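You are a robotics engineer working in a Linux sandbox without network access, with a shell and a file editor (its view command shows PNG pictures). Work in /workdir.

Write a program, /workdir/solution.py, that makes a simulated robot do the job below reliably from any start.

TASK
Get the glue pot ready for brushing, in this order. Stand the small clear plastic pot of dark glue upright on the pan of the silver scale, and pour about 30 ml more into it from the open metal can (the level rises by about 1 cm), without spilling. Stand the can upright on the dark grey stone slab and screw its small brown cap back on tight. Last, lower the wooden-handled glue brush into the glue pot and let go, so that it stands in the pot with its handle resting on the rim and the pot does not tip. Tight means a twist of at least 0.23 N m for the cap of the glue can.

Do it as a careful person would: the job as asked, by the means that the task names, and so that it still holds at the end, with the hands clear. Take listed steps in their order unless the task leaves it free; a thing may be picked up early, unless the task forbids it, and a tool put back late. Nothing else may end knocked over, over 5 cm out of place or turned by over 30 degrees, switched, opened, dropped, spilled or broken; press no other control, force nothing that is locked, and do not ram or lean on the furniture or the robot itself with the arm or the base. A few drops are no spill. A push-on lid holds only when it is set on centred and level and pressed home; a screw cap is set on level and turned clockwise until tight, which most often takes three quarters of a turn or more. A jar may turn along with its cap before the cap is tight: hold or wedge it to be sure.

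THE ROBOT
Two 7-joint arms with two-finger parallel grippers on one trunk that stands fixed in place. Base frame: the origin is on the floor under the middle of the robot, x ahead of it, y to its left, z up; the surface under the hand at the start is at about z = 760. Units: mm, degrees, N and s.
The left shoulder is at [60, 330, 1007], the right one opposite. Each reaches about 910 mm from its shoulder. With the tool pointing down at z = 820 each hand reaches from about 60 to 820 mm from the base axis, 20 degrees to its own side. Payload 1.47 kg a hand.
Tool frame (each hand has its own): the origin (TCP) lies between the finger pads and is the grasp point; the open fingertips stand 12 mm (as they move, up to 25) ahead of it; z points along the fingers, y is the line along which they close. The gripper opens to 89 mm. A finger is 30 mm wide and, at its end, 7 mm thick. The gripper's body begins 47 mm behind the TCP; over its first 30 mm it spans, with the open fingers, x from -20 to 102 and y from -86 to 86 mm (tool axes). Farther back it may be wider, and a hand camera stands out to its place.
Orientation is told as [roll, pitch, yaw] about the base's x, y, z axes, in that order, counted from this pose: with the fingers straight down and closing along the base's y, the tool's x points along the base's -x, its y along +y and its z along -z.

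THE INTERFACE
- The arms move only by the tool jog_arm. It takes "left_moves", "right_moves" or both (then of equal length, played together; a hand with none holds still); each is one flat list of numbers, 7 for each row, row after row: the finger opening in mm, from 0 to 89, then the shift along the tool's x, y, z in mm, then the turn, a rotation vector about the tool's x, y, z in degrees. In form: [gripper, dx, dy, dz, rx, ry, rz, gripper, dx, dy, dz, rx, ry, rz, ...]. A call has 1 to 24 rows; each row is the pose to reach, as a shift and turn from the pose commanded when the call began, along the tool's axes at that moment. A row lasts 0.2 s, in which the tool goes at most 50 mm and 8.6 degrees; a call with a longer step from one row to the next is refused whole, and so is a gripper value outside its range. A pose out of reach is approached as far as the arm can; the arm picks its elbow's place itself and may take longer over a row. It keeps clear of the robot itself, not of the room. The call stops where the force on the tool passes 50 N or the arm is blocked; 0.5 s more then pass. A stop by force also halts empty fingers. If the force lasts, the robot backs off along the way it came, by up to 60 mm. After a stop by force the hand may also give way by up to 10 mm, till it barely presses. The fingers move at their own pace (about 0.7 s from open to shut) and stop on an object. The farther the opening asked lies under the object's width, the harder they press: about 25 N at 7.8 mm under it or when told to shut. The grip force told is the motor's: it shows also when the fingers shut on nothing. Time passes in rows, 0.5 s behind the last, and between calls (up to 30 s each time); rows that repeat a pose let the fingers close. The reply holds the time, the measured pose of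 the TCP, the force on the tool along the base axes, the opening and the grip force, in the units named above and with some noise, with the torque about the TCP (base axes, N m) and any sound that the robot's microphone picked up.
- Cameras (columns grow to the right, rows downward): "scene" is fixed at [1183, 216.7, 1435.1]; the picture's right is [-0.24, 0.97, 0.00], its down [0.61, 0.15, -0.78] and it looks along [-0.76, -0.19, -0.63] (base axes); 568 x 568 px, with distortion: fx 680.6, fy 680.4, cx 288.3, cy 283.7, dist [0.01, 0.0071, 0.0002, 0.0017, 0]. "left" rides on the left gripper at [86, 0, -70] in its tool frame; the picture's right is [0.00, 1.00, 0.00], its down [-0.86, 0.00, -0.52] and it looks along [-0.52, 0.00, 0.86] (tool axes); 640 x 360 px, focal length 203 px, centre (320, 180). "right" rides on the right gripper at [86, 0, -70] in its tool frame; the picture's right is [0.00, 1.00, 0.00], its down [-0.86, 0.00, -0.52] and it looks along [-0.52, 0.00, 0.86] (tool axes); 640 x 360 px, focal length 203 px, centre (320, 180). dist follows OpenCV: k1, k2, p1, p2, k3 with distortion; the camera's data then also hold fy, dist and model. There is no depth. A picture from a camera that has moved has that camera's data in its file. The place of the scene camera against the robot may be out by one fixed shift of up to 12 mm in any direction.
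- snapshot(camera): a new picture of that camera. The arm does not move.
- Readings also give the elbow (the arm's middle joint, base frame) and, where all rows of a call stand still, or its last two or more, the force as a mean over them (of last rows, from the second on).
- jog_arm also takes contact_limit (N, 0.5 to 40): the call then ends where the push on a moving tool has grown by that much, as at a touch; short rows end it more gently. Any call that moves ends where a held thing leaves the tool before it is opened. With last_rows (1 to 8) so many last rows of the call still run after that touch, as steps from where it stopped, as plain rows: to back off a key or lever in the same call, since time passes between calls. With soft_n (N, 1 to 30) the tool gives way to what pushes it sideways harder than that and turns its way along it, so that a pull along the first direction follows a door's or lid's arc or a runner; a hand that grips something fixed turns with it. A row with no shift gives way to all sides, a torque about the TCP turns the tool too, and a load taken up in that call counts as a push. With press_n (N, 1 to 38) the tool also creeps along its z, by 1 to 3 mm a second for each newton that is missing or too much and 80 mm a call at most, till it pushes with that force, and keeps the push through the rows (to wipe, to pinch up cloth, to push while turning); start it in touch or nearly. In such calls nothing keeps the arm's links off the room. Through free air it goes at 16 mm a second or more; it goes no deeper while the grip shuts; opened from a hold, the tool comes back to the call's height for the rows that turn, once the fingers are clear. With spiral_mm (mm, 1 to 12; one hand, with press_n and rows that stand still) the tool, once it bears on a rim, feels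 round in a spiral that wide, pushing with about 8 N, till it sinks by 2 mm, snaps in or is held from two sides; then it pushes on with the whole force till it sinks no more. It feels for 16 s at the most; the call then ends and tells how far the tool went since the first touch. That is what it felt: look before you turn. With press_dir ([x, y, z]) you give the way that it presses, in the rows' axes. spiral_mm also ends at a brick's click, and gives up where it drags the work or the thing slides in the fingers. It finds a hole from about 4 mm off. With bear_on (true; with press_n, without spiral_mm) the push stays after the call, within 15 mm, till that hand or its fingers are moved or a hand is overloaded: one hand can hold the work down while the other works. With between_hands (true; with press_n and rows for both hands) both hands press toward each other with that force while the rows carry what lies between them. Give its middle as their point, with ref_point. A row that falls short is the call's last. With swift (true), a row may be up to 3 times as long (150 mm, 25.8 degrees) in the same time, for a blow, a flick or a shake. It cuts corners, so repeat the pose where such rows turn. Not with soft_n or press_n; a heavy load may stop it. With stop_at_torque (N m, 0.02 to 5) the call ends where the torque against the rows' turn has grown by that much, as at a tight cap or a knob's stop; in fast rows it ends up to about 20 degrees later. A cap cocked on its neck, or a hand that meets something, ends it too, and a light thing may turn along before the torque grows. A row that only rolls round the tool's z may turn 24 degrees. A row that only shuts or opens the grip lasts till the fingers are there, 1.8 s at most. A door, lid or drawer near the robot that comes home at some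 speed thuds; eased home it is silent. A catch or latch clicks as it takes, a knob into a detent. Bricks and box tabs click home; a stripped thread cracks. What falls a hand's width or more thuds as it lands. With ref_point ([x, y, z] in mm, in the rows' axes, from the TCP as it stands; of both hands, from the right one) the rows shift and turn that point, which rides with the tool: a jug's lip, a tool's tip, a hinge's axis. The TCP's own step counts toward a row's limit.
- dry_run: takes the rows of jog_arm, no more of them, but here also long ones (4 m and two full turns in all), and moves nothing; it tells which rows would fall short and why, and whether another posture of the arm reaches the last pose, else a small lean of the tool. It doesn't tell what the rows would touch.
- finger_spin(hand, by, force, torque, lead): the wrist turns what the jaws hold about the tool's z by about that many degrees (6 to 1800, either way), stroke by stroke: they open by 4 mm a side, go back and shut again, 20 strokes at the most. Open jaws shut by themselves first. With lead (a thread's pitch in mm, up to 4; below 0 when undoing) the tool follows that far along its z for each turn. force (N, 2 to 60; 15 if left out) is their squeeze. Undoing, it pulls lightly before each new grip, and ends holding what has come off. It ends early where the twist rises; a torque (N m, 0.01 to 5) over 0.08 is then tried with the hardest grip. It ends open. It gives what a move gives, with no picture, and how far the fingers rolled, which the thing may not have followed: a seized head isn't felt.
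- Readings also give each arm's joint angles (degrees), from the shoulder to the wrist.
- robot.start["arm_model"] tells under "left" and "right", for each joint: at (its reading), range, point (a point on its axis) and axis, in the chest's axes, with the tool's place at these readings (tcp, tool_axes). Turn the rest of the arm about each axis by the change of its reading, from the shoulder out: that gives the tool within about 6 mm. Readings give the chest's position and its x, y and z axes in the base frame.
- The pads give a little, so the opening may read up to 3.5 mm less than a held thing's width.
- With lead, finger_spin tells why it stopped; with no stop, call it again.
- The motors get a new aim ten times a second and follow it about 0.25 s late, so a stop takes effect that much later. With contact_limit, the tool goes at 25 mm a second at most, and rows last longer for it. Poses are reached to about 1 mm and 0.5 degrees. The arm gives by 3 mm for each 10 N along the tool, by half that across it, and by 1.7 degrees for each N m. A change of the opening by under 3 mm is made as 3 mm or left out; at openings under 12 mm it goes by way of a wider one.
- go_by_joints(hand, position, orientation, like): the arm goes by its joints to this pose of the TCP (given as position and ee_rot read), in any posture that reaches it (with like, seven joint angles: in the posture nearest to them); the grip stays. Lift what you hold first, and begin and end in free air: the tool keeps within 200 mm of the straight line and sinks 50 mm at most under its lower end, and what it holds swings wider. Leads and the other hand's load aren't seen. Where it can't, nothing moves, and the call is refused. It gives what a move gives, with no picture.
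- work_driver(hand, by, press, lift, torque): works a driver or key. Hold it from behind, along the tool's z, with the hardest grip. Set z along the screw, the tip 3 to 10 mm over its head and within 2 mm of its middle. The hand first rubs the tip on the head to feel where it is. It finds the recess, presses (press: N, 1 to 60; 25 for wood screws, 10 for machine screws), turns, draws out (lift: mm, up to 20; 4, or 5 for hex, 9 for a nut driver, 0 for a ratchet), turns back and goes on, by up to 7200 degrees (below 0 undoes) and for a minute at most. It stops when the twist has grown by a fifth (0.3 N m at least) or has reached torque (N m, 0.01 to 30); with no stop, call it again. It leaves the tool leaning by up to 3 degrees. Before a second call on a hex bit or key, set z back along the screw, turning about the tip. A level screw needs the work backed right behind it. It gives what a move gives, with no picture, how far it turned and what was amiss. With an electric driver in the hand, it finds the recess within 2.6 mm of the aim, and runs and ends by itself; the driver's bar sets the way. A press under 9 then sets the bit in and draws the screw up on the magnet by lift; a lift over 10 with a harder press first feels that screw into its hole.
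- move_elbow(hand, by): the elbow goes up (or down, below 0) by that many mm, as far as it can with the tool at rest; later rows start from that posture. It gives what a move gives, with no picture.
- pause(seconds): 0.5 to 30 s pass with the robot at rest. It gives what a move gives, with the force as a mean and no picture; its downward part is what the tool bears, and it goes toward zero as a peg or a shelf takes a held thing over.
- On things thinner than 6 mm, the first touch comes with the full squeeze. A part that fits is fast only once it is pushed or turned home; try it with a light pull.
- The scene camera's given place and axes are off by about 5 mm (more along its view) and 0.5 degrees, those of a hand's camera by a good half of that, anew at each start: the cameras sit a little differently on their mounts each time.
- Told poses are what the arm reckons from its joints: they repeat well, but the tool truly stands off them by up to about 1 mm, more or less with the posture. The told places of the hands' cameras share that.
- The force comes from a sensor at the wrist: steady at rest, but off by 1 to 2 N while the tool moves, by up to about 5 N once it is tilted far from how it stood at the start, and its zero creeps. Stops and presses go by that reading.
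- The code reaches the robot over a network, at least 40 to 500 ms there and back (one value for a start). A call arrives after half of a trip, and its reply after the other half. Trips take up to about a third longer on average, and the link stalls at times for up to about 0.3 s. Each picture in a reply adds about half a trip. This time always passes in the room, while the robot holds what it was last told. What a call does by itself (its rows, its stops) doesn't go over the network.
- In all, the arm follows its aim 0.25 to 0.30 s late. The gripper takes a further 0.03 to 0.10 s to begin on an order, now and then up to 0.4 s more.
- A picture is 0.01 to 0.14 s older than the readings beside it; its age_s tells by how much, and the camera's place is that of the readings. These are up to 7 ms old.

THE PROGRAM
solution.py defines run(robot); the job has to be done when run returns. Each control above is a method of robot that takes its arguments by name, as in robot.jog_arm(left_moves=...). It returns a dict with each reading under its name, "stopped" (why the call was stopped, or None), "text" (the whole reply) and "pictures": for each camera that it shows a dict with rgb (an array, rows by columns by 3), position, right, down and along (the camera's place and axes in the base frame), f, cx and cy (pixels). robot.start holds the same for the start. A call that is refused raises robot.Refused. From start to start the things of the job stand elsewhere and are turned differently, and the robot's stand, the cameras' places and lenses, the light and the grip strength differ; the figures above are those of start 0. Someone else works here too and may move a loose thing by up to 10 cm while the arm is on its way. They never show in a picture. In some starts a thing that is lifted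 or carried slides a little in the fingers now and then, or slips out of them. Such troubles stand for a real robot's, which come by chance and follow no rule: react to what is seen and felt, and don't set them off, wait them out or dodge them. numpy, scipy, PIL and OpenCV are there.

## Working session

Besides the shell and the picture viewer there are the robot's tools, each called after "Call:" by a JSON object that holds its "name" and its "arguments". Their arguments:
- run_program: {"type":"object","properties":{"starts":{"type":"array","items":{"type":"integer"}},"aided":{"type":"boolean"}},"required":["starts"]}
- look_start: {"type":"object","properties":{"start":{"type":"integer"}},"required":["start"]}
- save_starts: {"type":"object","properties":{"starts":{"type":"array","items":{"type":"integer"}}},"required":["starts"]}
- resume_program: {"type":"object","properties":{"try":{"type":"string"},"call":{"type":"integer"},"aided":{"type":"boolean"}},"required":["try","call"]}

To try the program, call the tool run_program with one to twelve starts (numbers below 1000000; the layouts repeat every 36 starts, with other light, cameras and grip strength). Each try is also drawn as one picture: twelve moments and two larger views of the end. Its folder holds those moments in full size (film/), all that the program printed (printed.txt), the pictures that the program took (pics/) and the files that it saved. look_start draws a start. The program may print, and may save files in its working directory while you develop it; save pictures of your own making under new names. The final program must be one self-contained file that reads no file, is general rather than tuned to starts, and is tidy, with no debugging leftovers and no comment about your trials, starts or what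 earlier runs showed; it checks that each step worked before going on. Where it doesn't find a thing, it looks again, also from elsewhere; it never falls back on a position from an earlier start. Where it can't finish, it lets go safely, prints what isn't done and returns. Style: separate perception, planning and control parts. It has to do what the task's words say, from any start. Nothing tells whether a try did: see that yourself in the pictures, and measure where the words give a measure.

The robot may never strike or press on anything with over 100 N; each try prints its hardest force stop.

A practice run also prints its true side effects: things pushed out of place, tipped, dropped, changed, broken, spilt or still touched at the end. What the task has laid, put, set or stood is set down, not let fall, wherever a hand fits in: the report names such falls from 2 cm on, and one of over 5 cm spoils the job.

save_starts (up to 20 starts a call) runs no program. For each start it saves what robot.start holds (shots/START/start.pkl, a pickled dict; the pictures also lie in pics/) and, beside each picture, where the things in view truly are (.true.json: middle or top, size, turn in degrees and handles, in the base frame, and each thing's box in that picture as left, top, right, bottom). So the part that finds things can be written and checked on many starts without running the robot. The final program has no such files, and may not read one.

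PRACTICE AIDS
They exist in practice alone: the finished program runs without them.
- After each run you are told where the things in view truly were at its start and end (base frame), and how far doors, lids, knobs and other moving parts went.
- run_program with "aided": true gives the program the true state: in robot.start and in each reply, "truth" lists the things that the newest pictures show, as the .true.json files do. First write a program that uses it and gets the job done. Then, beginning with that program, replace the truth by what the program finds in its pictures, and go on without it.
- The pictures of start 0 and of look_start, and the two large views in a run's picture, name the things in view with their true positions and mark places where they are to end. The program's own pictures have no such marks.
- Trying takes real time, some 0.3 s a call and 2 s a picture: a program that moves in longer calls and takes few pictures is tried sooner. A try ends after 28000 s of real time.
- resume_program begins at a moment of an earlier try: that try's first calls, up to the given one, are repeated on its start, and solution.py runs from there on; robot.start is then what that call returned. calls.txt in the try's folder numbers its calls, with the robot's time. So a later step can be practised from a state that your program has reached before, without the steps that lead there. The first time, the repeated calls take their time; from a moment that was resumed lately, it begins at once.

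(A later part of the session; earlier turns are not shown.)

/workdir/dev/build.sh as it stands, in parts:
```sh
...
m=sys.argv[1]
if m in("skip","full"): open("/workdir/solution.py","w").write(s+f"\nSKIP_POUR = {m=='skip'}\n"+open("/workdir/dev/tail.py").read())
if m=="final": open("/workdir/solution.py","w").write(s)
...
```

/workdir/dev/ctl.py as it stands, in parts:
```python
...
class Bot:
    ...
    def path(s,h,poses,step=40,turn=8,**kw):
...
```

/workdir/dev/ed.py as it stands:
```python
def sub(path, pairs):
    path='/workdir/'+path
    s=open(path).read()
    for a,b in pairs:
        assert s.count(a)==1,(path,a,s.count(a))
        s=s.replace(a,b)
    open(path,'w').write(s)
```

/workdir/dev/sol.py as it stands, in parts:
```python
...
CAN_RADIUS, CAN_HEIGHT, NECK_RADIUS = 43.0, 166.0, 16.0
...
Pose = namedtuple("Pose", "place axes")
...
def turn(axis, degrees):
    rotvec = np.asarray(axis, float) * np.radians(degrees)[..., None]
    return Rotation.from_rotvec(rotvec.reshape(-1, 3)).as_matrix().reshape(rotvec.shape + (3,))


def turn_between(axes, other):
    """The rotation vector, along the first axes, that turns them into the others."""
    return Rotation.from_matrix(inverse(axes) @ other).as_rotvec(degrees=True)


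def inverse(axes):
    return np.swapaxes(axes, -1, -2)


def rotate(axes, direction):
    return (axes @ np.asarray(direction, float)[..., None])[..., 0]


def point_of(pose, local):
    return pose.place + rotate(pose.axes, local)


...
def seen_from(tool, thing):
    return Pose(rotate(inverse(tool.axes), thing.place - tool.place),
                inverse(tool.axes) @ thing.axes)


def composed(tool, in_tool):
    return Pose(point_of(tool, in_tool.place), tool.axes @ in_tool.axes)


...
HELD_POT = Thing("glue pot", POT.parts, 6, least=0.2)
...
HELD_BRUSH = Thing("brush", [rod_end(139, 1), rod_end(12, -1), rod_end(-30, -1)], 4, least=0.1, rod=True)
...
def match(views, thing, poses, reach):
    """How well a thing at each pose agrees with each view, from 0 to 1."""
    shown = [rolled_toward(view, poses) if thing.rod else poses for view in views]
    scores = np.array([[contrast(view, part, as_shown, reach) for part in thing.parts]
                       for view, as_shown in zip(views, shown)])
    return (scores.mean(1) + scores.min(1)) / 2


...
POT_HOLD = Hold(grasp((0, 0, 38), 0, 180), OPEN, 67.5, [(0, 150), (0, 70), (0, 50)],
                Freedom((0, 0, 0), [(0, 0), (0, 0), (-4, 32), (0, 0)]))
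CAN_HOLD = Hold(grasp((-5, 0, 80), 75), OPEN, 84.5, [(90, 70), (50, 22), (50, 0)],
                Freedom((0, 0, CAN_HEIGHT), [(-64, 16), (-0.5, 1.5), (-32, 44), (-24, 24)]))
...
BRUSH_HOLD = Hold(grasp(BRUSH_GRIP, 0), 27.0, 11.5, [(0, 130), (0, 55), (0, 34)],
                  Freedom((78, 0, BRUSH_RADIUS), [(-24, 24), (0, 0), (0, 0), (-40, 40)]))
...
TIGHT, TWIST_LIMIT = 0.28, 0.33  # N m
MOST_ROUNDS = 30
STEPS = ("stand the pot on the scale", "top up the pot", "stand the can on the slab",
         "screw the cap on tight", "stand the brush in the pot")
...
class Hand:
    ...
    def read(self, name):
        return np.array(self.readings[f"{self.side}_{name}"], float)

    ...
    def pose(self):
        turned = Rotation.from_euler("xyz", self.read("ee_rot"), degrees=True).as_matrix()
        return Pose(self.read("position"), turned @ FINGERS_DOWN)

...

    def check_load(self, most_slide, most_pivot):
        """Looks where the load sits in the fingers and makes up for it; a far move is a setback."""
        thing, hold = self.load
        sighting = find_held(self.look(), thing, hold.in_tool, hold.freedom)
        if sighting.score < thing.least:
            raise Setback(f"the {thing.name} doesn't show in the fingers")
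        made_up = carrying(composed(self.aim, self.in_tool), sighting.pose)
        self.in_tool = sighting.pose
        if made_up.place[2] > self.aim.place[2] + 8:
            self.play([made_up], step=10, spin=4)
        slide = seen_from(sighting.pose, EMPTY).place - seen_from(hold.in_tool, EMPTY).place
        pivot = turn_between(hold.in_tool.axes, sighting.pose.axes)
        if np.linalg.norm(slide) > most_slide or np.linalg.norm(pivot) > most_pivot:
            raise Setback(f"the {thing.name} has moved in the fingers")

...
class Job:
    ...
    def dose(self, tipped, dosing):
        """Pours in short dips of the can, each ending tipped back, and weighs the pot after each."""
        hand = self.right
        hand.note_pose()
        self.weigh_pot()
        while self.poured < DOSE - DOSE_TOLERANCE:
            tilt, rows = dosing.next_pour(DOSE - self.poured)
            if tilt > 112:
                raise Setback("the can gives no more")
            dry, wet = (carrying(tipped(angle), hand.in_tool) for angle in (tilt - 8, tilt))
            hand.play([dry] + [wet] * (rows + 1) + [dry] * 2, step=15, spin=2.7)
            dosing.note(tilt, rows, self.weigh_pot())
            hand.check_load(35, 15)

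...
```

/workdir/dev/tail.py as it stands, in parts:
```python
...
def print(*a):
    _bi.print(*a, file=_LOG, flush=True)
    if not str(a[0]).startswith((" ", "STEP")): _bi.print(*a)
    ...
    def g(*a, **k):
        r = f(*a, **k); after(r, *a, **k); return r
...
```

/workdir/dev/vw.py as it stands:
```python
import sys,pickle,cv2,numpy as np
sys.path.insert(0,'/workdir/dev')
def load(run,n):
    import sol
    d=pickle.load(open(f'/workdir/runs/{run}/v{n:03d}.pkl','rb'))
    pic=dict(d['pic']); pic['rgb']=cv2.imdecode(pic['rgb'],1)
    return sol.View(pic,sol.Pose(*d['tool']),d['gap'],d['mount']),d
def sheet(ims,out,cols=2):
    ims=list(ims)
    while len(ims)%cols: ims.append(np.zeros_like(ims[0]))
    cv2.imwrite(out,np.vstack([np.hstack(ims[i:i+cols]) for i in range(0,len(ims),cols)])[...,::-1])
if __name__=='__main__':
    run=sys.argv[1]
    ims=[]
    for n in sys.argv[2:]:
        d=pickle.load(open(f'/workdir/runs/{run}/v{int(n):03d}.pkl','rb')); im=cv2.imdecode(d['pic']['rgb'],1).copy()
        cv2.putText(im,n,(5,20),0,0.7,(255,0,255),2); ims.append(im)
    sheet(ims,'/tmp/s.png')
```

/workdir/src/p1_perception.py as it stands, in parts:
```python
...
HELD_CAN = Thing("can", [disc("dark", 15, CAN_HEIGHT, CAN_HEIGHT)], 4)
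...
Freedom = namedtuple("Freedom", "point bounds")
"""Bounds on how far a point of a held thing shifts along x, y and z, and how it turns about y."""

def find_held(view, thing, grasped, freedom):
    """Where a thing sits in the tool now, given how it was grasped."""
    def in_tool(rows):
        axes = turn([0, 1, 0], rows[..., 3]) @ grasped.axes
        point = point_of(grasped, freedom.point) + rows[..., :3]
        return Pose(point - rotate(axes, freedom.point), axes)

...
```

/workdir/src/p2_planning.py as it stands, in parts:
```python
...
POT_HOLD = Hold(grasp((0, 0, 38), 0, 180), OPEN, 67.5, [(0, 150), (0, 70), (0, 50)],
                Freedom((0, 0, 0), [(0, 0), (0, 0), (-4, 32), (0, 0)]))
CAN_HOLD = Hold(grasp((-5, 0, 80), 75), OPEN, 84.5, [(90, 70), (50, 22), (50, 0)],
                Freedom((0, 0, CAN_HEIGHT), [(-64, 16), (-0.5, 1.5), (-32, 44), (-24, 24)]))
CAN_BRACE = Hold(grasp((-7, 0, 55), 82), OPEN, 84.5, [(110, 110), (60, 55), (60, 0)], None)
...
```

```bash
cd /workdir; python dev/vw.py 022_start59 50 61 66 81; grep "HELD can" runs/022*/log.txt | sed 's/ at \[[^]]*\]//' | cut -c10-120
```

```text
start51/log.txt:   v44 HELD can moved [-1.8  0.6  0.8] pivot [ 0. -0.  0.] score 0.81
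start51/log.txt:   v55 HELD can moved [11.3 -1.5 -0.5] pivot [-0.   3.5 -0. ] score 0.74
start51/log.txt:   v60 HELD can moved [-3.1  0.6  5. ] pivot [-0.   0.1 -0. ] score 0.74
start51/log.txt:   v67 HELD can moved [-1.8  0.6  4.8] pivot [-0.   0.5 -0. ] score 0.87
start51/log.txt:   v71 HELD can moved [-2.6  0.8  4.9] pivot [-0.   0.3 -0. ] score 0.86
start51/log.txt:   v75 HELD can moved [-3.6  0.8  5.3] pivot [-0.  0. -0.] score 0.84
start51/log.txt:   v79 HELD can moved [-2.5  1.   5. ] pivot [-0.   0.3 -0. ] score 0.86
start51/log.txt:   v83 HELD can moved [-1.7  0.9  4.7] pivot [-0.   0.6 -0. ] score 0.85
start51/log.txt:   v92 HELD can moved [-2.8  0.6  4.9] pivot [-0.   0.3 -0. ] score 0.72
start51/log.txt:   v97 HELD can moved [-3.5  0.5  5.2] pivot [-0.  0. -0.] score 0.79
start56/log.txt:   v46 HELD can moved [-0.1  1.2  0.3] pivot [-0.   0.8 -0. ] score 0.82
start56/log.txt:   v58 HELD can moved [-1.6  1.4  0.7] pivot [-0.   0.2 -0. ] score 0.79
start56/log.txt:   v63 HELD can moved [ 1.5  1.1 -0.2] pivot [-0.   1.3 -0. ] score 0.79
start56/log.txt:   v70 HELD can moved [-2.4  1.4  0.9] pivot [ 0. -0.  0.] score 0.88
start56/log.txt:   v74 HELD can moved [-2.8  1.2  0.9] pivot [ 0.  -0.1  0. ] score 0.84
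start56/log.txt:   v78 HELD can moved [-2.4  1.4  0.9] pivot [ 0. -0.  0.] score 0.85
start56/log.txt:   v82 HELD can moved [-3.4  1.4  1.2] pivot [ 0.  -0.2  0. ] score 0.84
start56/log.txt:   v91 HELD can moved [-2.5  1.4  0.9] pivot [ 0. -0.  0.] score 0.79
start56/log.txt:   v96 HELD can moved [-1.7  1.3  0.6] pivot [-0.   0.3 -0. ] score 0.81
start57/log.txt:   v51 HELD can moved [-3.3 -0.6  1.7] pivot [-0.   0.6 -0. ] score 0.83
start57/log.txt:   v62 HELD can moved [ 2.4 -0.7  0.3] pivot [-0.  2. -0.] score 0.81
start57/log.txt:   v67 HELD can moved [ 2.1 -0.9  0.3] pivot [-0.   1.8 -0. ] score 0.74
start57/log.txt:   v74 HELD can moved [-2.1 -0.4  1.2] pivot [-0.   0.7 -0. ] score 0.83
start57/log.txt:   v78 HELD can moved [-2.5 -0.7  1.3] pivot [-0.   0.6 -0. ] score 0.80
start57/log.txt:   v82 HELD can moved [-2.4 -0.6  1.2] pivot [-0.   0.6 -0. ] score 0.82
start57/log.txt:   v86 HELD can moved [-1.9 -0.5  1.1] pivot [-0.   0.8 -0. ] score 0.82
start57/log.txt:   v95 HELD can moved [-5.1 -0.8  2. ] pivot [-0.  0. -0.] score 0.82
start57/log.txt:   v99 HELD can moved [-3.7 -0.6  1.6] pivot [-0.   0.4 -0. ] score 0.86
start58/log.txt:   v45 HELD can moved [-0.4  0.5  0.8] pivot [-0.   1.1 -0. ] score 0.81
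start58/log.txt:   v56 HELD can moved [-1.   0.4  0.8] pivot [-0.   0.9 -0. ] score 0.82
start58/log.txt:   v61 HELD can moved [-1.6  0.6  0.9] pivot [-0.   0.8 -0. ] score 0.73
start58/log.txt:   v68 HELD can moved [0.9 0.4 0.4] pivot [-0.   1.5 -0. ] score 0.78
start58/log.txt:   v72 HELD can moved [-1.2  0.8  0.8] pivot [-0.   0.8 -0. ] score 0.79
start58/log.txt:   v76 HELD can moved [-3.1  0.8  1.3] pivot [-0.   0.3 -0. ] score 0.80
start58/log.txt:   v80 HELD can moved [-2.7  0.8  1.2] pivot [-0.   0.4 -0. ] score 0.77
start58/log.txt:   v84 HELD can moved [-3.   0.7  1.3] pivot [-0.   0.3 -0. ] score 0.79
start58/log.txt:   v93 HELD can moved [-3.5  0.3  1.3] pivot [-0.   0.3 -0. ] score 0.83
start58/log.txt:   v98 HELD can moved [-2.5  0.4  1.1] pivot [-0.   0.8 -0. ] score 0.81
start59/log.txt:   v50 HELD can moved [-1.4  0.3  1.2] pivot [-0.   0.8 -0. ] score 0.78
start59/log.txt:   v61 HELD can moved [-1.5  0.2  1.3] pivot [-0.   0.5 -0. ] score 0.80
start59/log.txt:   v66 HELD can moved [39.2 -0.3 10.5] pivot [-0.  28.5 -0. ] score 0.67
start59/log.txt:   v100 HELD can moved [-3.   0.2  0.9] pivot [-0.   0.1 -0. ] score 0.79
start59/log.txt:   v111 HELD can moved [-2.   0.5  0.7] pivot [-0.   0.2 -0. ] score 0.81
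start59/log.txt:   v116 HELD can moved [-2.2  0.1  0.7] pivot [-0.   0.1 -0. ] score 0.62
start59/log.txt:   v123 HELD can moved [-4.1  0.3  1. ] pivot [ 0.  -0.3  0. ] score 0.71
start59/log.txt:   v127 HELD can moved [-3.4  0.7  0.9] pivot [ 0.  -0.3  0. ] score 0.73
start59/log.txt:   v131 HELD can moved [-3.6  0.4  0.9] pivot [ 0.  -0.3  0. ] score 0.72
start59/log.txt:   v135 HELD can moved [-3.6  0.5  0.9] pivot [ 0.  -0.3  0. ] score 0.73
start59/log.txt:   v144 HELD can moved [-1.1  0.2  0.5] pivot [-0.   0.7 -0. ] score 0.79
start59/log.txt:   v149 HELD can moved [-2.8  0.3  0.9] pivot [-0.  0. -0.] score 0.77
start60/log.txt:   v44 HELD can moved [-2.6  0.3  2.2] pivot [-0.   0.3 -0. ] score 0.80
start60/log.txt:   v55 HELD can moved [-4.9 -0.   2.8] pivot [ 0.  -0.5  0. ] score 0.82
start60/log.txt:   v60 HELD can moved [-3.   0.3  2.2] pivot [ 0. -0.  0.] score 0.78
start60/log.txt:   v67 HELD can moved [-2.9  0.4  2.2] pivot [-0.   0.1 -0. ] score 0.84
start60/log.txt:   v71 HELD can moved [-3.7  0.3  2.3] pivot [ 0.  -0.2  0. ] score 0.84
start60/log.txt:   v75 HELD can moved [-3.6  0.2  2.3] pivot [ 0.  -0.1  0. ] score 0.82
start60/log.txt:   v79 HELD can moved [-3.5  0.3  2.3] pivot [ 0.  -0.1  0. ] score 0.83
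start60/log.txt:   v88 HELD can moved [-4.5 -0.1  2.7] pivot [ 0.  -0.2  0. ] score 0.81
start60/log.txt:   v93 HELD can moved [-3.7  0.1  2.5] pivot [-0.   0.1 -0. ] score 0.80
```

View /tmp/s.png

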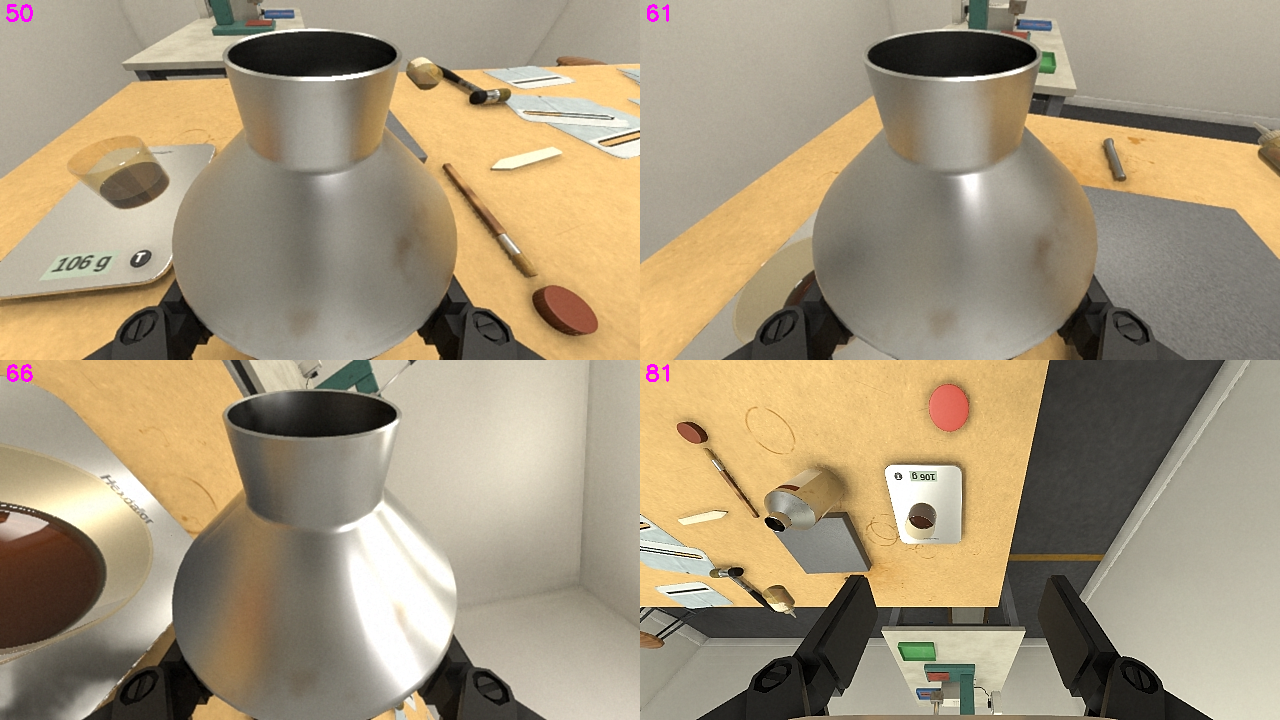

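```bash
cd /workdir/dev; cat > /tmp/held.py <<'E'
import sys,glob,re,os; sys.path.insert(0,'/workdir/dev')
from vw import *
import sol; from sol import *
np.set_printoptions(precision=1,suppress=True,linewidth=220)
items=[]
for f in sorted(glob.glob('/workdir/runs/0*/log.txt')):
    run=f.split('/')[-2]
    for l in open(f):
        m=re.match(r'\s+v(\d+) HELD can at .*moved \[(.*?)\] pivot \[(.*?)\] score (\S+)',l)
        if m and os.path.exists(f'/workdir/runs/{run}/v{int(m[1]):03d}.pkl'): items.append((run,int(m[1]),np.array(m[2].split(),float),float(m[3].split()[1]),float(m[4])))
if __name__=='__main__':
  print(len(items))
  last=None
  for run,n,mv,pv,sc in items:
    d=pickle.load(open(f'/workdir/runs/{run}/v{n:03d}.pkl','rb')); t=d['truth'].get('refill can of glue')
    if not t: continue
    tool=Pose(*d['tool']); nominal=composed(tool,CAN_HOLD.in_tool)
    off=nominal.axes.T@(np.array(t['centre'])-point_of(nominal,[0,0,83]))
    ntilt=np.degrees(np.arccos(nominal.axes[2,2]))
    if last is None or last[0]!=run or np.linalg.norm(off-last[1])>3 or abs(pv-last[2])>4: print(run,n,'true centre off',off,'tilt',t['tilt'],'nominal',round(ntilt),'| est TCP moved',mv,pv,sc)
    last=(run,off,pv)
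E
python /tmp/held.py
```

```text
192
019_start10 42 true centre off [ 3.   0.3 -0.3] tilt 0 nominal 0 | est TCP moved [-1.5  0.4  1.5] 1.3 0.84
019_start10 56 true centre off [ 2.2 -1.3 -7.9] tilt 60 nominal 60 | est TCP moved [-2.   0.3  9. ] 1.5 0.82
019_start11 48 true centre off [3.3 0.1 0.3] tilt 0 nominal 0 | est TCP moved [-1.5  0.1  0.7] 0.7 0.79
019_start8 48 true centre off [0.8 0.  0.1] tilt 0 nominal 0 | est TCP moved [-2.3 -0.   0.5] -0.0 0.81
019_start9 50 true centre off [  2.9  -0.6 -60. ] tilt 0 nominal 0 | est TCP moved [-6.9 -0.1 64.8] -3.5 0.62
019_start9 75 true centre off [ 1.6 -0.4  0. ] tilt 0 nominal 0 | est TCP moved [-1.1 -0.   0.8] 0.8 0.85
019_start9 94 true centre off [ 1.7 -0.8 -3.5] tilt 80 nominal 81 | est TCP moved [-3.1  0.2  4.4] 0.0 0.8
020_start12 65 true centre off [-0.9 -0.3 -0.6] tilt 0 nominal 0 | est TCP moved [1.1 0.3 0.9] 1.9 0.84
020_start13 49 true centre off [-1.2  1.4 -0.6] tilt 0 nominal 0 | est TCP moved [-1.3 -0.   0.7] -0.1 0.82
020_start16 43 true centre off [ 0.5 -0.1 -0.4] tilt 0 nominal 0 | est TCP moved [2.4 0.4 1. ] 1.8 0.83
020_start17 43 true centre off [ 3.   0.3 -0.2] tilt 0 nominal 0 | est TCP moved [-3.7  0.1  1.4] -0.1 0.79
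020_start19 43 true centre off [-0.6  0.2  0.1] tilt 0 nominal 0 | est TCP moved [-2.6  0.5  1. ] 0.1 0.81
021_start15 44 true centre off [ -6.6  -0.4 -47.1] tilt 0 nominal 0 | est TCP moved [ 7.6  0.3 47.4] 3.4 0.63
021_start15 64 true centre off [-0.3  0.4  0.2] tilt 0 nominal 0 | est TCP moved [-1.  -0.   0.8] 1.3 0.79
021_start15 80 true centre off [ 0.1 -0.5 -6.5] tilt 60 nominal 60 | est TCP moved [-2.7  0.2  8. ] -0.1 0.78
021_start15 112 true centre off [  0.3   0.7 -17.2] tilt 2 nominal 0 | est TCP moved [-0.3  0.3 18.5] -0.8 0.75
021_start18 45 true centre off [ 1.5 -0.4 -0.1] tilt 0 nominal 0 | est TCP moved [-1.   0.2  1.4] 0.4 0.86
021_start18 56 true centre off [ 1.8 -1.9 -3.6] tilt 0 nominal 0 | est TCP moved [ 0.8 -0.4  5.1] 1.0 0.83
021_start19 44 true centre off [  5.1   0.4 -46.2] tilt 0 nominal 0 | est TCP moved [-6.8  0.3 46.7] 0.3 0.69
021_start19 64 true centre off [ 1.4  0.5 -6.3] tilt 0 nominal 0 | est TCP moved [-3.8  0.5  7.7] -0.3 0.84
021_start19 76 true centre off [ 1.2  0.  -6.9] tilt 0 nominal 1 | est TCP moved [-24.8  -0.1  12.5] -13.6 0.56
021_start19 107 true centre off [ 0.2  0.6 -0.9] tilt 0 nominal 0 | est TCP moved [-2.8  0.5  1.3] 0.1 0.81
021_start9 50 true centre off [0.5 0.3 0.4] tilt 0 nominal 0 | est TCP moved [0.7 0.3 0.6] 0.9 0.85
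```

```bash
cd /workdir; cat > /tmp/e.py <<'E'
import sys; sys.path.insert(0,'/workdir/dev')
from ed import sub
sub('src/p1_perception.py',[('''"""Bounds on how far a point of a held thing shifts along x, y and z, and how it turns about y."""''',
'''"""Bounds on how far a held thing shifts along its x, y and z, and turns about y at a point."""'''),
('''        axes = turn([0, 1, 0], rows[..., 3]) @ grasped.axes
        point = point_of(grasped, freedom.point) + rows[..., :3]
''','''        axes = grasped.axes @ turn([0, 1, 0], rows[..., 3])
        point = point_of(grasped, freedom.point + rows[..., :3])
''')])
sub('src/p2_planning.py',[('[(0, 0), (0, 0), (-4, 32), (0, 0)]','[(0, 0), (0, 0), (-32, 4), (0, 0)]'),
('Freedom((0, 0, CAN_HEIGHT), [(-64, 16), (-0.5, 1.5), (-32, 44), (-24, 24)])','Freedom((0, 0, 0), [(-8, 8), (-1, 1), (-64, 8), (0, 0)])')])
E
python /tmp/e.py; sh dev/build.sh full; cat > /tmp/a.py <<'E'
import sys; sys.path.insert(0,'/tmp')
from held import *
from multiprocessing import Pool
def job(it):
    run,n,mv,pv,sc=it; v,d=load(run,n); t=d['truth'].get('refill can of glue')
    s=find_held(v,HELD_CAN,CAN_HOLD.in_tool,CAN_HOLD.freedom)
    est=seen_from(CAN_HOLD.in_tool,s.pose).place
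    nominal=composed(v.tool,CAN_HOLD.in_tool)
    off=nominal.axes.T@(np.array(t['centre'])-point_of(nominal,[0,0,83])) if t else np.full(3,np.nan)
    return np.r_[est,off,s.score]
with Pool(2) as p: R=np.array(p.map(job,items))
e=R[:,:3]-R[:,3:6]; ok=~np.isnan(e[:,0]); print('mean',e[ok].mean(0),'std',e[ok].std(0),'max',np.abs(e[ok]).max(0),'scores',np.sort(R[:,6])[:8].round(2).tolist())
prev=None
for it,r,ee in zip(items,R,e):
    if np.abs(ee).max()>4 or r[6]<.62 or abs(r[0])>5 or (np.isnan(ee[0]) and prev and prev[0]==it[0] and np.abs(prev[1]-r[:3]).max()>2): print(it[:2],r[:3],r[3:6],round(r[6],2))
    prev=(it[0],r[:3])
E
python /tmp/a.py
```

```text
mean [ 2.  -0.4 -1.3] std [1.7 0.9 0.8] max [6.8 3.1 3.4] scores [0.63, 0.63, 0.63, 0.63, 0.64, 0.67, 0.67, 0.68]
('019_start10', 42) [ 5.5 -0.2 -2.3] [ 3.   0.3 -0.3] 0.84
('019_start10', 47) [ 6.1 -0.3 -5. ] [ 2.9  0.2 -3. ] 0.84
('019_start10', 56) [  6.   -0.2 -10.2] [ 2.2 -1.3 -7.9] 0.81
('019_start10', 61) [  6.1  -0.2 -10.3] [ 2.  -1.8 -8. ] 0.9
('019_start10', 64) [  6.1  -0.3 -10.3] [ 2.4 -1.6 -8.4] 0.91
('019_start10', 67) [  6.2  -0.3 -10.2] [ 2.4 -0.9 -8.2] 0.88
('019_start10', 70) [  6.   -0.2 -10.2] [ 2.2 -1.6 -8.3] 0.89
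('019_start10', 73) [  6.1  -0.2 -10.2] [ 2.7 -1.2 -8.4] 0.89
('019_start10', 82) [  6.2  -0.1 -10.1] [ 3.  -0.4 -7.3] 0.82
('019_start10', 86) [  6.4  -0.2 -10.2] [ 3.6 -0.2 -6.8] 0.8
('021_start15', 75) [ 4.7  0.2 -1.3] [ 0.4  0.3 -0.4] 0.82
('021_start19', 44) [  7.1  -0.3 -46.8] [  5.1   0.4 -46.2] 0.69
('021_start19', 124) [ 4.   0.2 -3.3] [-0.6  0.8 -1.8] 0.75
('021_start19', 157) [ 5.4  0.2 -4.2] [ 0.2  0.7 -2.6] 0.77
('021_start19', 162) [ 5.4  0.3 -4.2] [-0.   1.2 -2.9] 0.8
('021_start9', 62) [ 4.1 -0.4 -3.8] [-0.5 -0.1 -1.4] 0.8
('021_start9', 67) [ 4.1 -0.4 -3.9] [-0.8 -0.3 -2.9] 0.68
('021_start9', 74) [ 4.3 -0.4 -3.8] [-1.5  0.1 -2.6] 0.79
('021_start9', 78) [ 5.  -0.6 -4. ] [-0.6  0.6 -2.1] 0.82
('021_start9', 82) [ 5.6 -0.9 -4.2] [-0.6 -0.5 -2.3] 0.81
('021_start9', 86) [ 5.6 -0.9 -4.2] [-0.4 -0.7 -2.4] 0.82
('021_start9', 90) [ 5.4 -0.8 -4.1] [-0.4 -0.5 -2.2] 0.81
('021_start9', 99) [ 5.5 -0.9 -4.2] [-1.3 -0.7 -1.7] 0.79
('021_start9', 104) [ 5.7 -0.9 -4.2] [-0.4  0.2 -1.2] 0.83
('022_start51', 60) [ 3.6 -0.6 -5.1] [nan nan nan] 0.74
```

```bash
cd /workdir; python - <<'E'
import re
p='/workdir/src/p3_control.py'; s=open(p).read()
s=s.replace('def check_load(self, most_slide, most_pivot):','def check_load(self, most_slide):')
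s=s.replace('np.linalg.norm(pivot) > most_pivot','np.linalg.norm(pivot) > MOST_PIVOT')
s=re.sub(r'check_load\((\d+), \d+\)',r'check_load(\1)',s)
s=re.sub(r'self\.check_load, (\d+), \d+\)',r'self.check_load, \1)',s)
s=s.replace('MOST_ROUNDS = 30\n','MOST_PIVOT = 25.0  # of a thing between the fingers\nMOST_ROUNDS = 30\n')
open(p,'w').write(s)
p='/workdir/dev/tail.py'; s=open(p).read(); s=s.replace('check_load(35, 15)','check_load(35)'); open(p,'w').write(s)
E
grep -n "check_load" src/p3_control.py; sh dev/build.sh full; cd dev; python mock.py "[25]"
cat > /tmp/a.py <<'E'
import sys,glob,re,os; sys.path.insert(0,'/workdir/dev')
from vw import *
import sol; from sol import *
np.set_printoptions(precision=1,suppress=True,linewidth=220)
for f in sorted(glob.glob('/workdir/runs/02*/log.txt')):
    run=f.split('/')[-2]
    for l in open(f):
        m=re.match(r'\s+v(\d+) HELD (glue pot|brush) at .*moved \[(.*?)\] pivot \[(.*?)\] score (\S+)',l)
        if m and os.path.exists(f'/workdir/runs/{run}/v{int(m[1]):03d}.pkl'):
            v,d=load(run,int(m[1])); th,h=(HELD_POT,POT_HOLD) if m[2]!='brush' else (HELD_BRUSH,BRUSH_HOLD)
            r=find_held(v,th,h.in_tool,h.freedom); g=h.in_tool
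            print(run,m[1],m[2],m[3],'/',m[4].split()[1],m[5],'->',rotate(inverse(g.axes), g.place) - rotate(inverse(r.pose.axes), r.pose.place),turn_between(g.axes, r.pose.axes)[1].round(1),round(r.score,2))
E
python /tmp/a.py
```

```text
133:        self.note(self.creep, composed(self.aim, self.in_tool), force, partial(self.check_load, 90))
134:        self.creep(pose, force, partial(self.check_load, 15))
197:    def check_load(self, most_slide):
358:            hand.check_load(60)
374:        hand.check_load(15)
387:        hand.check_load(15)
419:        hand.check_load(20)
421:        hand.check_load(30)
439:            hand.check_load(35)
448:        hand.check_load(35)
454:        hand.check_load(60)
580:        hand.check_load(25)
585:        hand.check_load(25)
Done: the pot has had 30 ml of glue.
25 t324 d_pot[288.  83.  25.] op_up[57. 43. 17.] p_can[23. 35. 19.] brush[218.  72.  25.] | pot 48 can 34 az 18 reading 50 setting 42 inspection 48 cap 20 brace 30 capping 16 brush 45 dip 50 13s
020_start12 22 glue pot 0. 0. 5. / 0. 0.36 -> [0. 0. 5.] 0.0 0.36
020_start12 44 glue pot 0.  0.  2.5 / 0. 0.55 -> [0.  0.  2.5] 0.0 0.55
020_start12 220 brush -3.8 -0.  -0.1 / 1.8 0.52 -> [-3.8 -0.  -0.1] 1.8 0.52
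020_start12 224 brush -2.9 -0.  -0.1 / 1.3 0.61 -> [-2.9  0.  -0.1] 1.3 0.61
020_start13 22 glue pot 0. 0. 2. / 0. 0.71 -> [0. 0. 2.] 0.0 0.71
020_start13 304 brush -1.3 -0.  -0.  / 1.3 0.41 -> [-1.3  0.  -0. ] 1.3 0.41
020_start13 308 brush -1. -0. -0. / 1. 0.57 -> [-1.  0. -0.] 1.0 0.57
020_start16 22 glue pot 0.  0.  1.1 / 0. 0.70 -> [0.  0.  1.1] 0.0 0.7
020_start16 190 brush -2.5 -0.  -0.1 / 2.1 0.48 -> [-2.5 -0.  -0.1] 2.1 0.48
020_start16 194 brush -1.8 -0.  -0.  / 1.6 0.57 -> [-1.8 -0.  -0. ] 1.6 0.57
020_start17 22 glue pot 0.  0.  3.4 / 0. 0.85 -> [0.  0.  3.4] 0.0 0.85
020_start17 185 brush -1.8 -0.  -0.  / 1.4 0.52 -> [-1.8  0.  -0. ] 1.4 0.52
020_start17 189 brush -1.9 -0.  -0.  / 1.4 0.60 -> [-1.9 -0.  -0. ] 1.4 0.6
020_start18 22 glue pot  0.   0.  33.5 / 0. 0.05 -> [ 0.   0.  33.5] 0.0 0.05
020_start19 22 glue pot 0.  0.  0.9 / 0. 0.63 -> [0.  0.  0.9] 0.0 0.63
020_start19 407 brush -2.6 -0.  -0.1 / 2.3 0.49 -> [-2.6  0.  -0.1] 2.3 0.49
020_start19 411 brush -2.7 -0.  -0.1 / 2.3 0.66 -> [-2.7  0.  -0.1] 2.3 0.66
021_start15 22 glue pot 0. 0. 4. / 0. 0.81 -> [0. 0. 4.] 0.0 0.81
021_start18 23 glue pot 0.  0.  2.7 / 0. 0.75 -> [0.  0.  2.7] 0.0 0.75
021_start18 235 brush -1.2 -0.  -0.  / 0.5 0.50 -> [-1.2 -0.  -0. ] 0.5 0.5
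021_start18 239 brush -1.1 -0.  -0.  / 1.2 0.57 -> [-1.1  0.  -0. ] 1.2 0.57
021_start19 23 glue pot 0.  0.  1.5 / 0. 0.66 -> [0.  0.  1.5] 0.0 0.66
021_start19 269 brush -1.7 -0.  -0.  / 2.2 0.52 -> [-1.7  0.  -0. ] 2.2 0.52
021_start19 273 brush -1.1 -0.  -0.  / 2.4 0.60 -> [-1.1  0.  -0. ] 2.4 0.6
021_start9 22 glue pot 0.  0.  2.1 / 0. 0.79 -> [0.  0.  2.1] 0.0 0.79
021_start9 212 brush -2.3 -0.  -0.  / 1. 0.45 -> [-2.3  0.  -0. ] 1.0 0.45
021_start9 216 brush -1.7 -0.  -0.  / 1.2 0.51 -> [-1.7 -0.  -0. ] 1.2 0.51
022_start51 22 glue pot 0.  0.  1.7 / 0. 0.80 -> [0.  0.  1.7] 0.0 0.8
022_start51 200 brush -0.4 -0.   0.  / -0.1 0.55 -> [-0.4 -0.   0. ] -0.1 0.55
022_start51 204 brush -0.4 -0.  -0.  / 0.1 0.44 -> [-0.4 -0.  -0. ] 0.1 0.44
022_start56 23 glue pot 0.  0.  3.1 / 0. 0.72 -> [0.  0.  3.1] 0.0 0.72
022_start56 192 brush -1.5 -0.  -0.  / 1.9 0.47 -> [-1.5 -0.  -0. ] 1.9 0.47
022_start56 196 brush -1.2 -0.  -0.  / 1.7 0.64 -> [-1.2  0.  -0. ] 1.7 0.64
022_start57 23 glue pot 0.  0.  1.1 / 0. 0.70 -> [0.  0.  1.1] 0.0 0.7
022_start57 207 brush -2.4 -0.  -0.  / 1. 0.49 -> [-2.4 -0.  -0. ] 1.0 0.49
022_start57 211 brush -2. -0. -0. / 0.8 0.55 -> [-2. -0. -0.] 0.8 0.55
022_start58 23 glue pot 0.  0.  3.7 / 0. 0.79 -> [0.  0.  3.7] 0.0 0.79
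022_start58 193 brush -1.5 -0.  -0.  / 2.1 0.51 -> [-1.5  0.  -0. ] 2.1 0.51
022_start58 197 brush -1.3 -0.  -0.  / 2.2 0.51 -> [-1.3  0.  -0. ] 2.2 0.51
022_start59 22 glue pot 0.  0.  2.4 / 0. 0.73 -> [0.  0.  2.4] 0.0 0.73
022_start59 254 brush -1.2 -0.  -0.  / 2.7 0.22 -> [-1.2  0.  -0. ] 2.7 0.22
022_start59 258 brush -2.3 -0.  -0.1 / 1.5 0.22 -> [-2.3 -0.  -0.1] 1.5 0.22
022_start60 22 glue pot 0.  0.  2.1 / 0. 0.78 -> [0.  0.  2.1] 0.0 0.78
022_start60 197 brush -1. -0.  0. / -0. 0.53 -> [-1.  0.  0.] -0.0 0.53
022_start60 201 brush -0.9 -0.  -0.  / 0. 0.54 -> [-0.9 -0.  -0. ] 0.0 0.54
```

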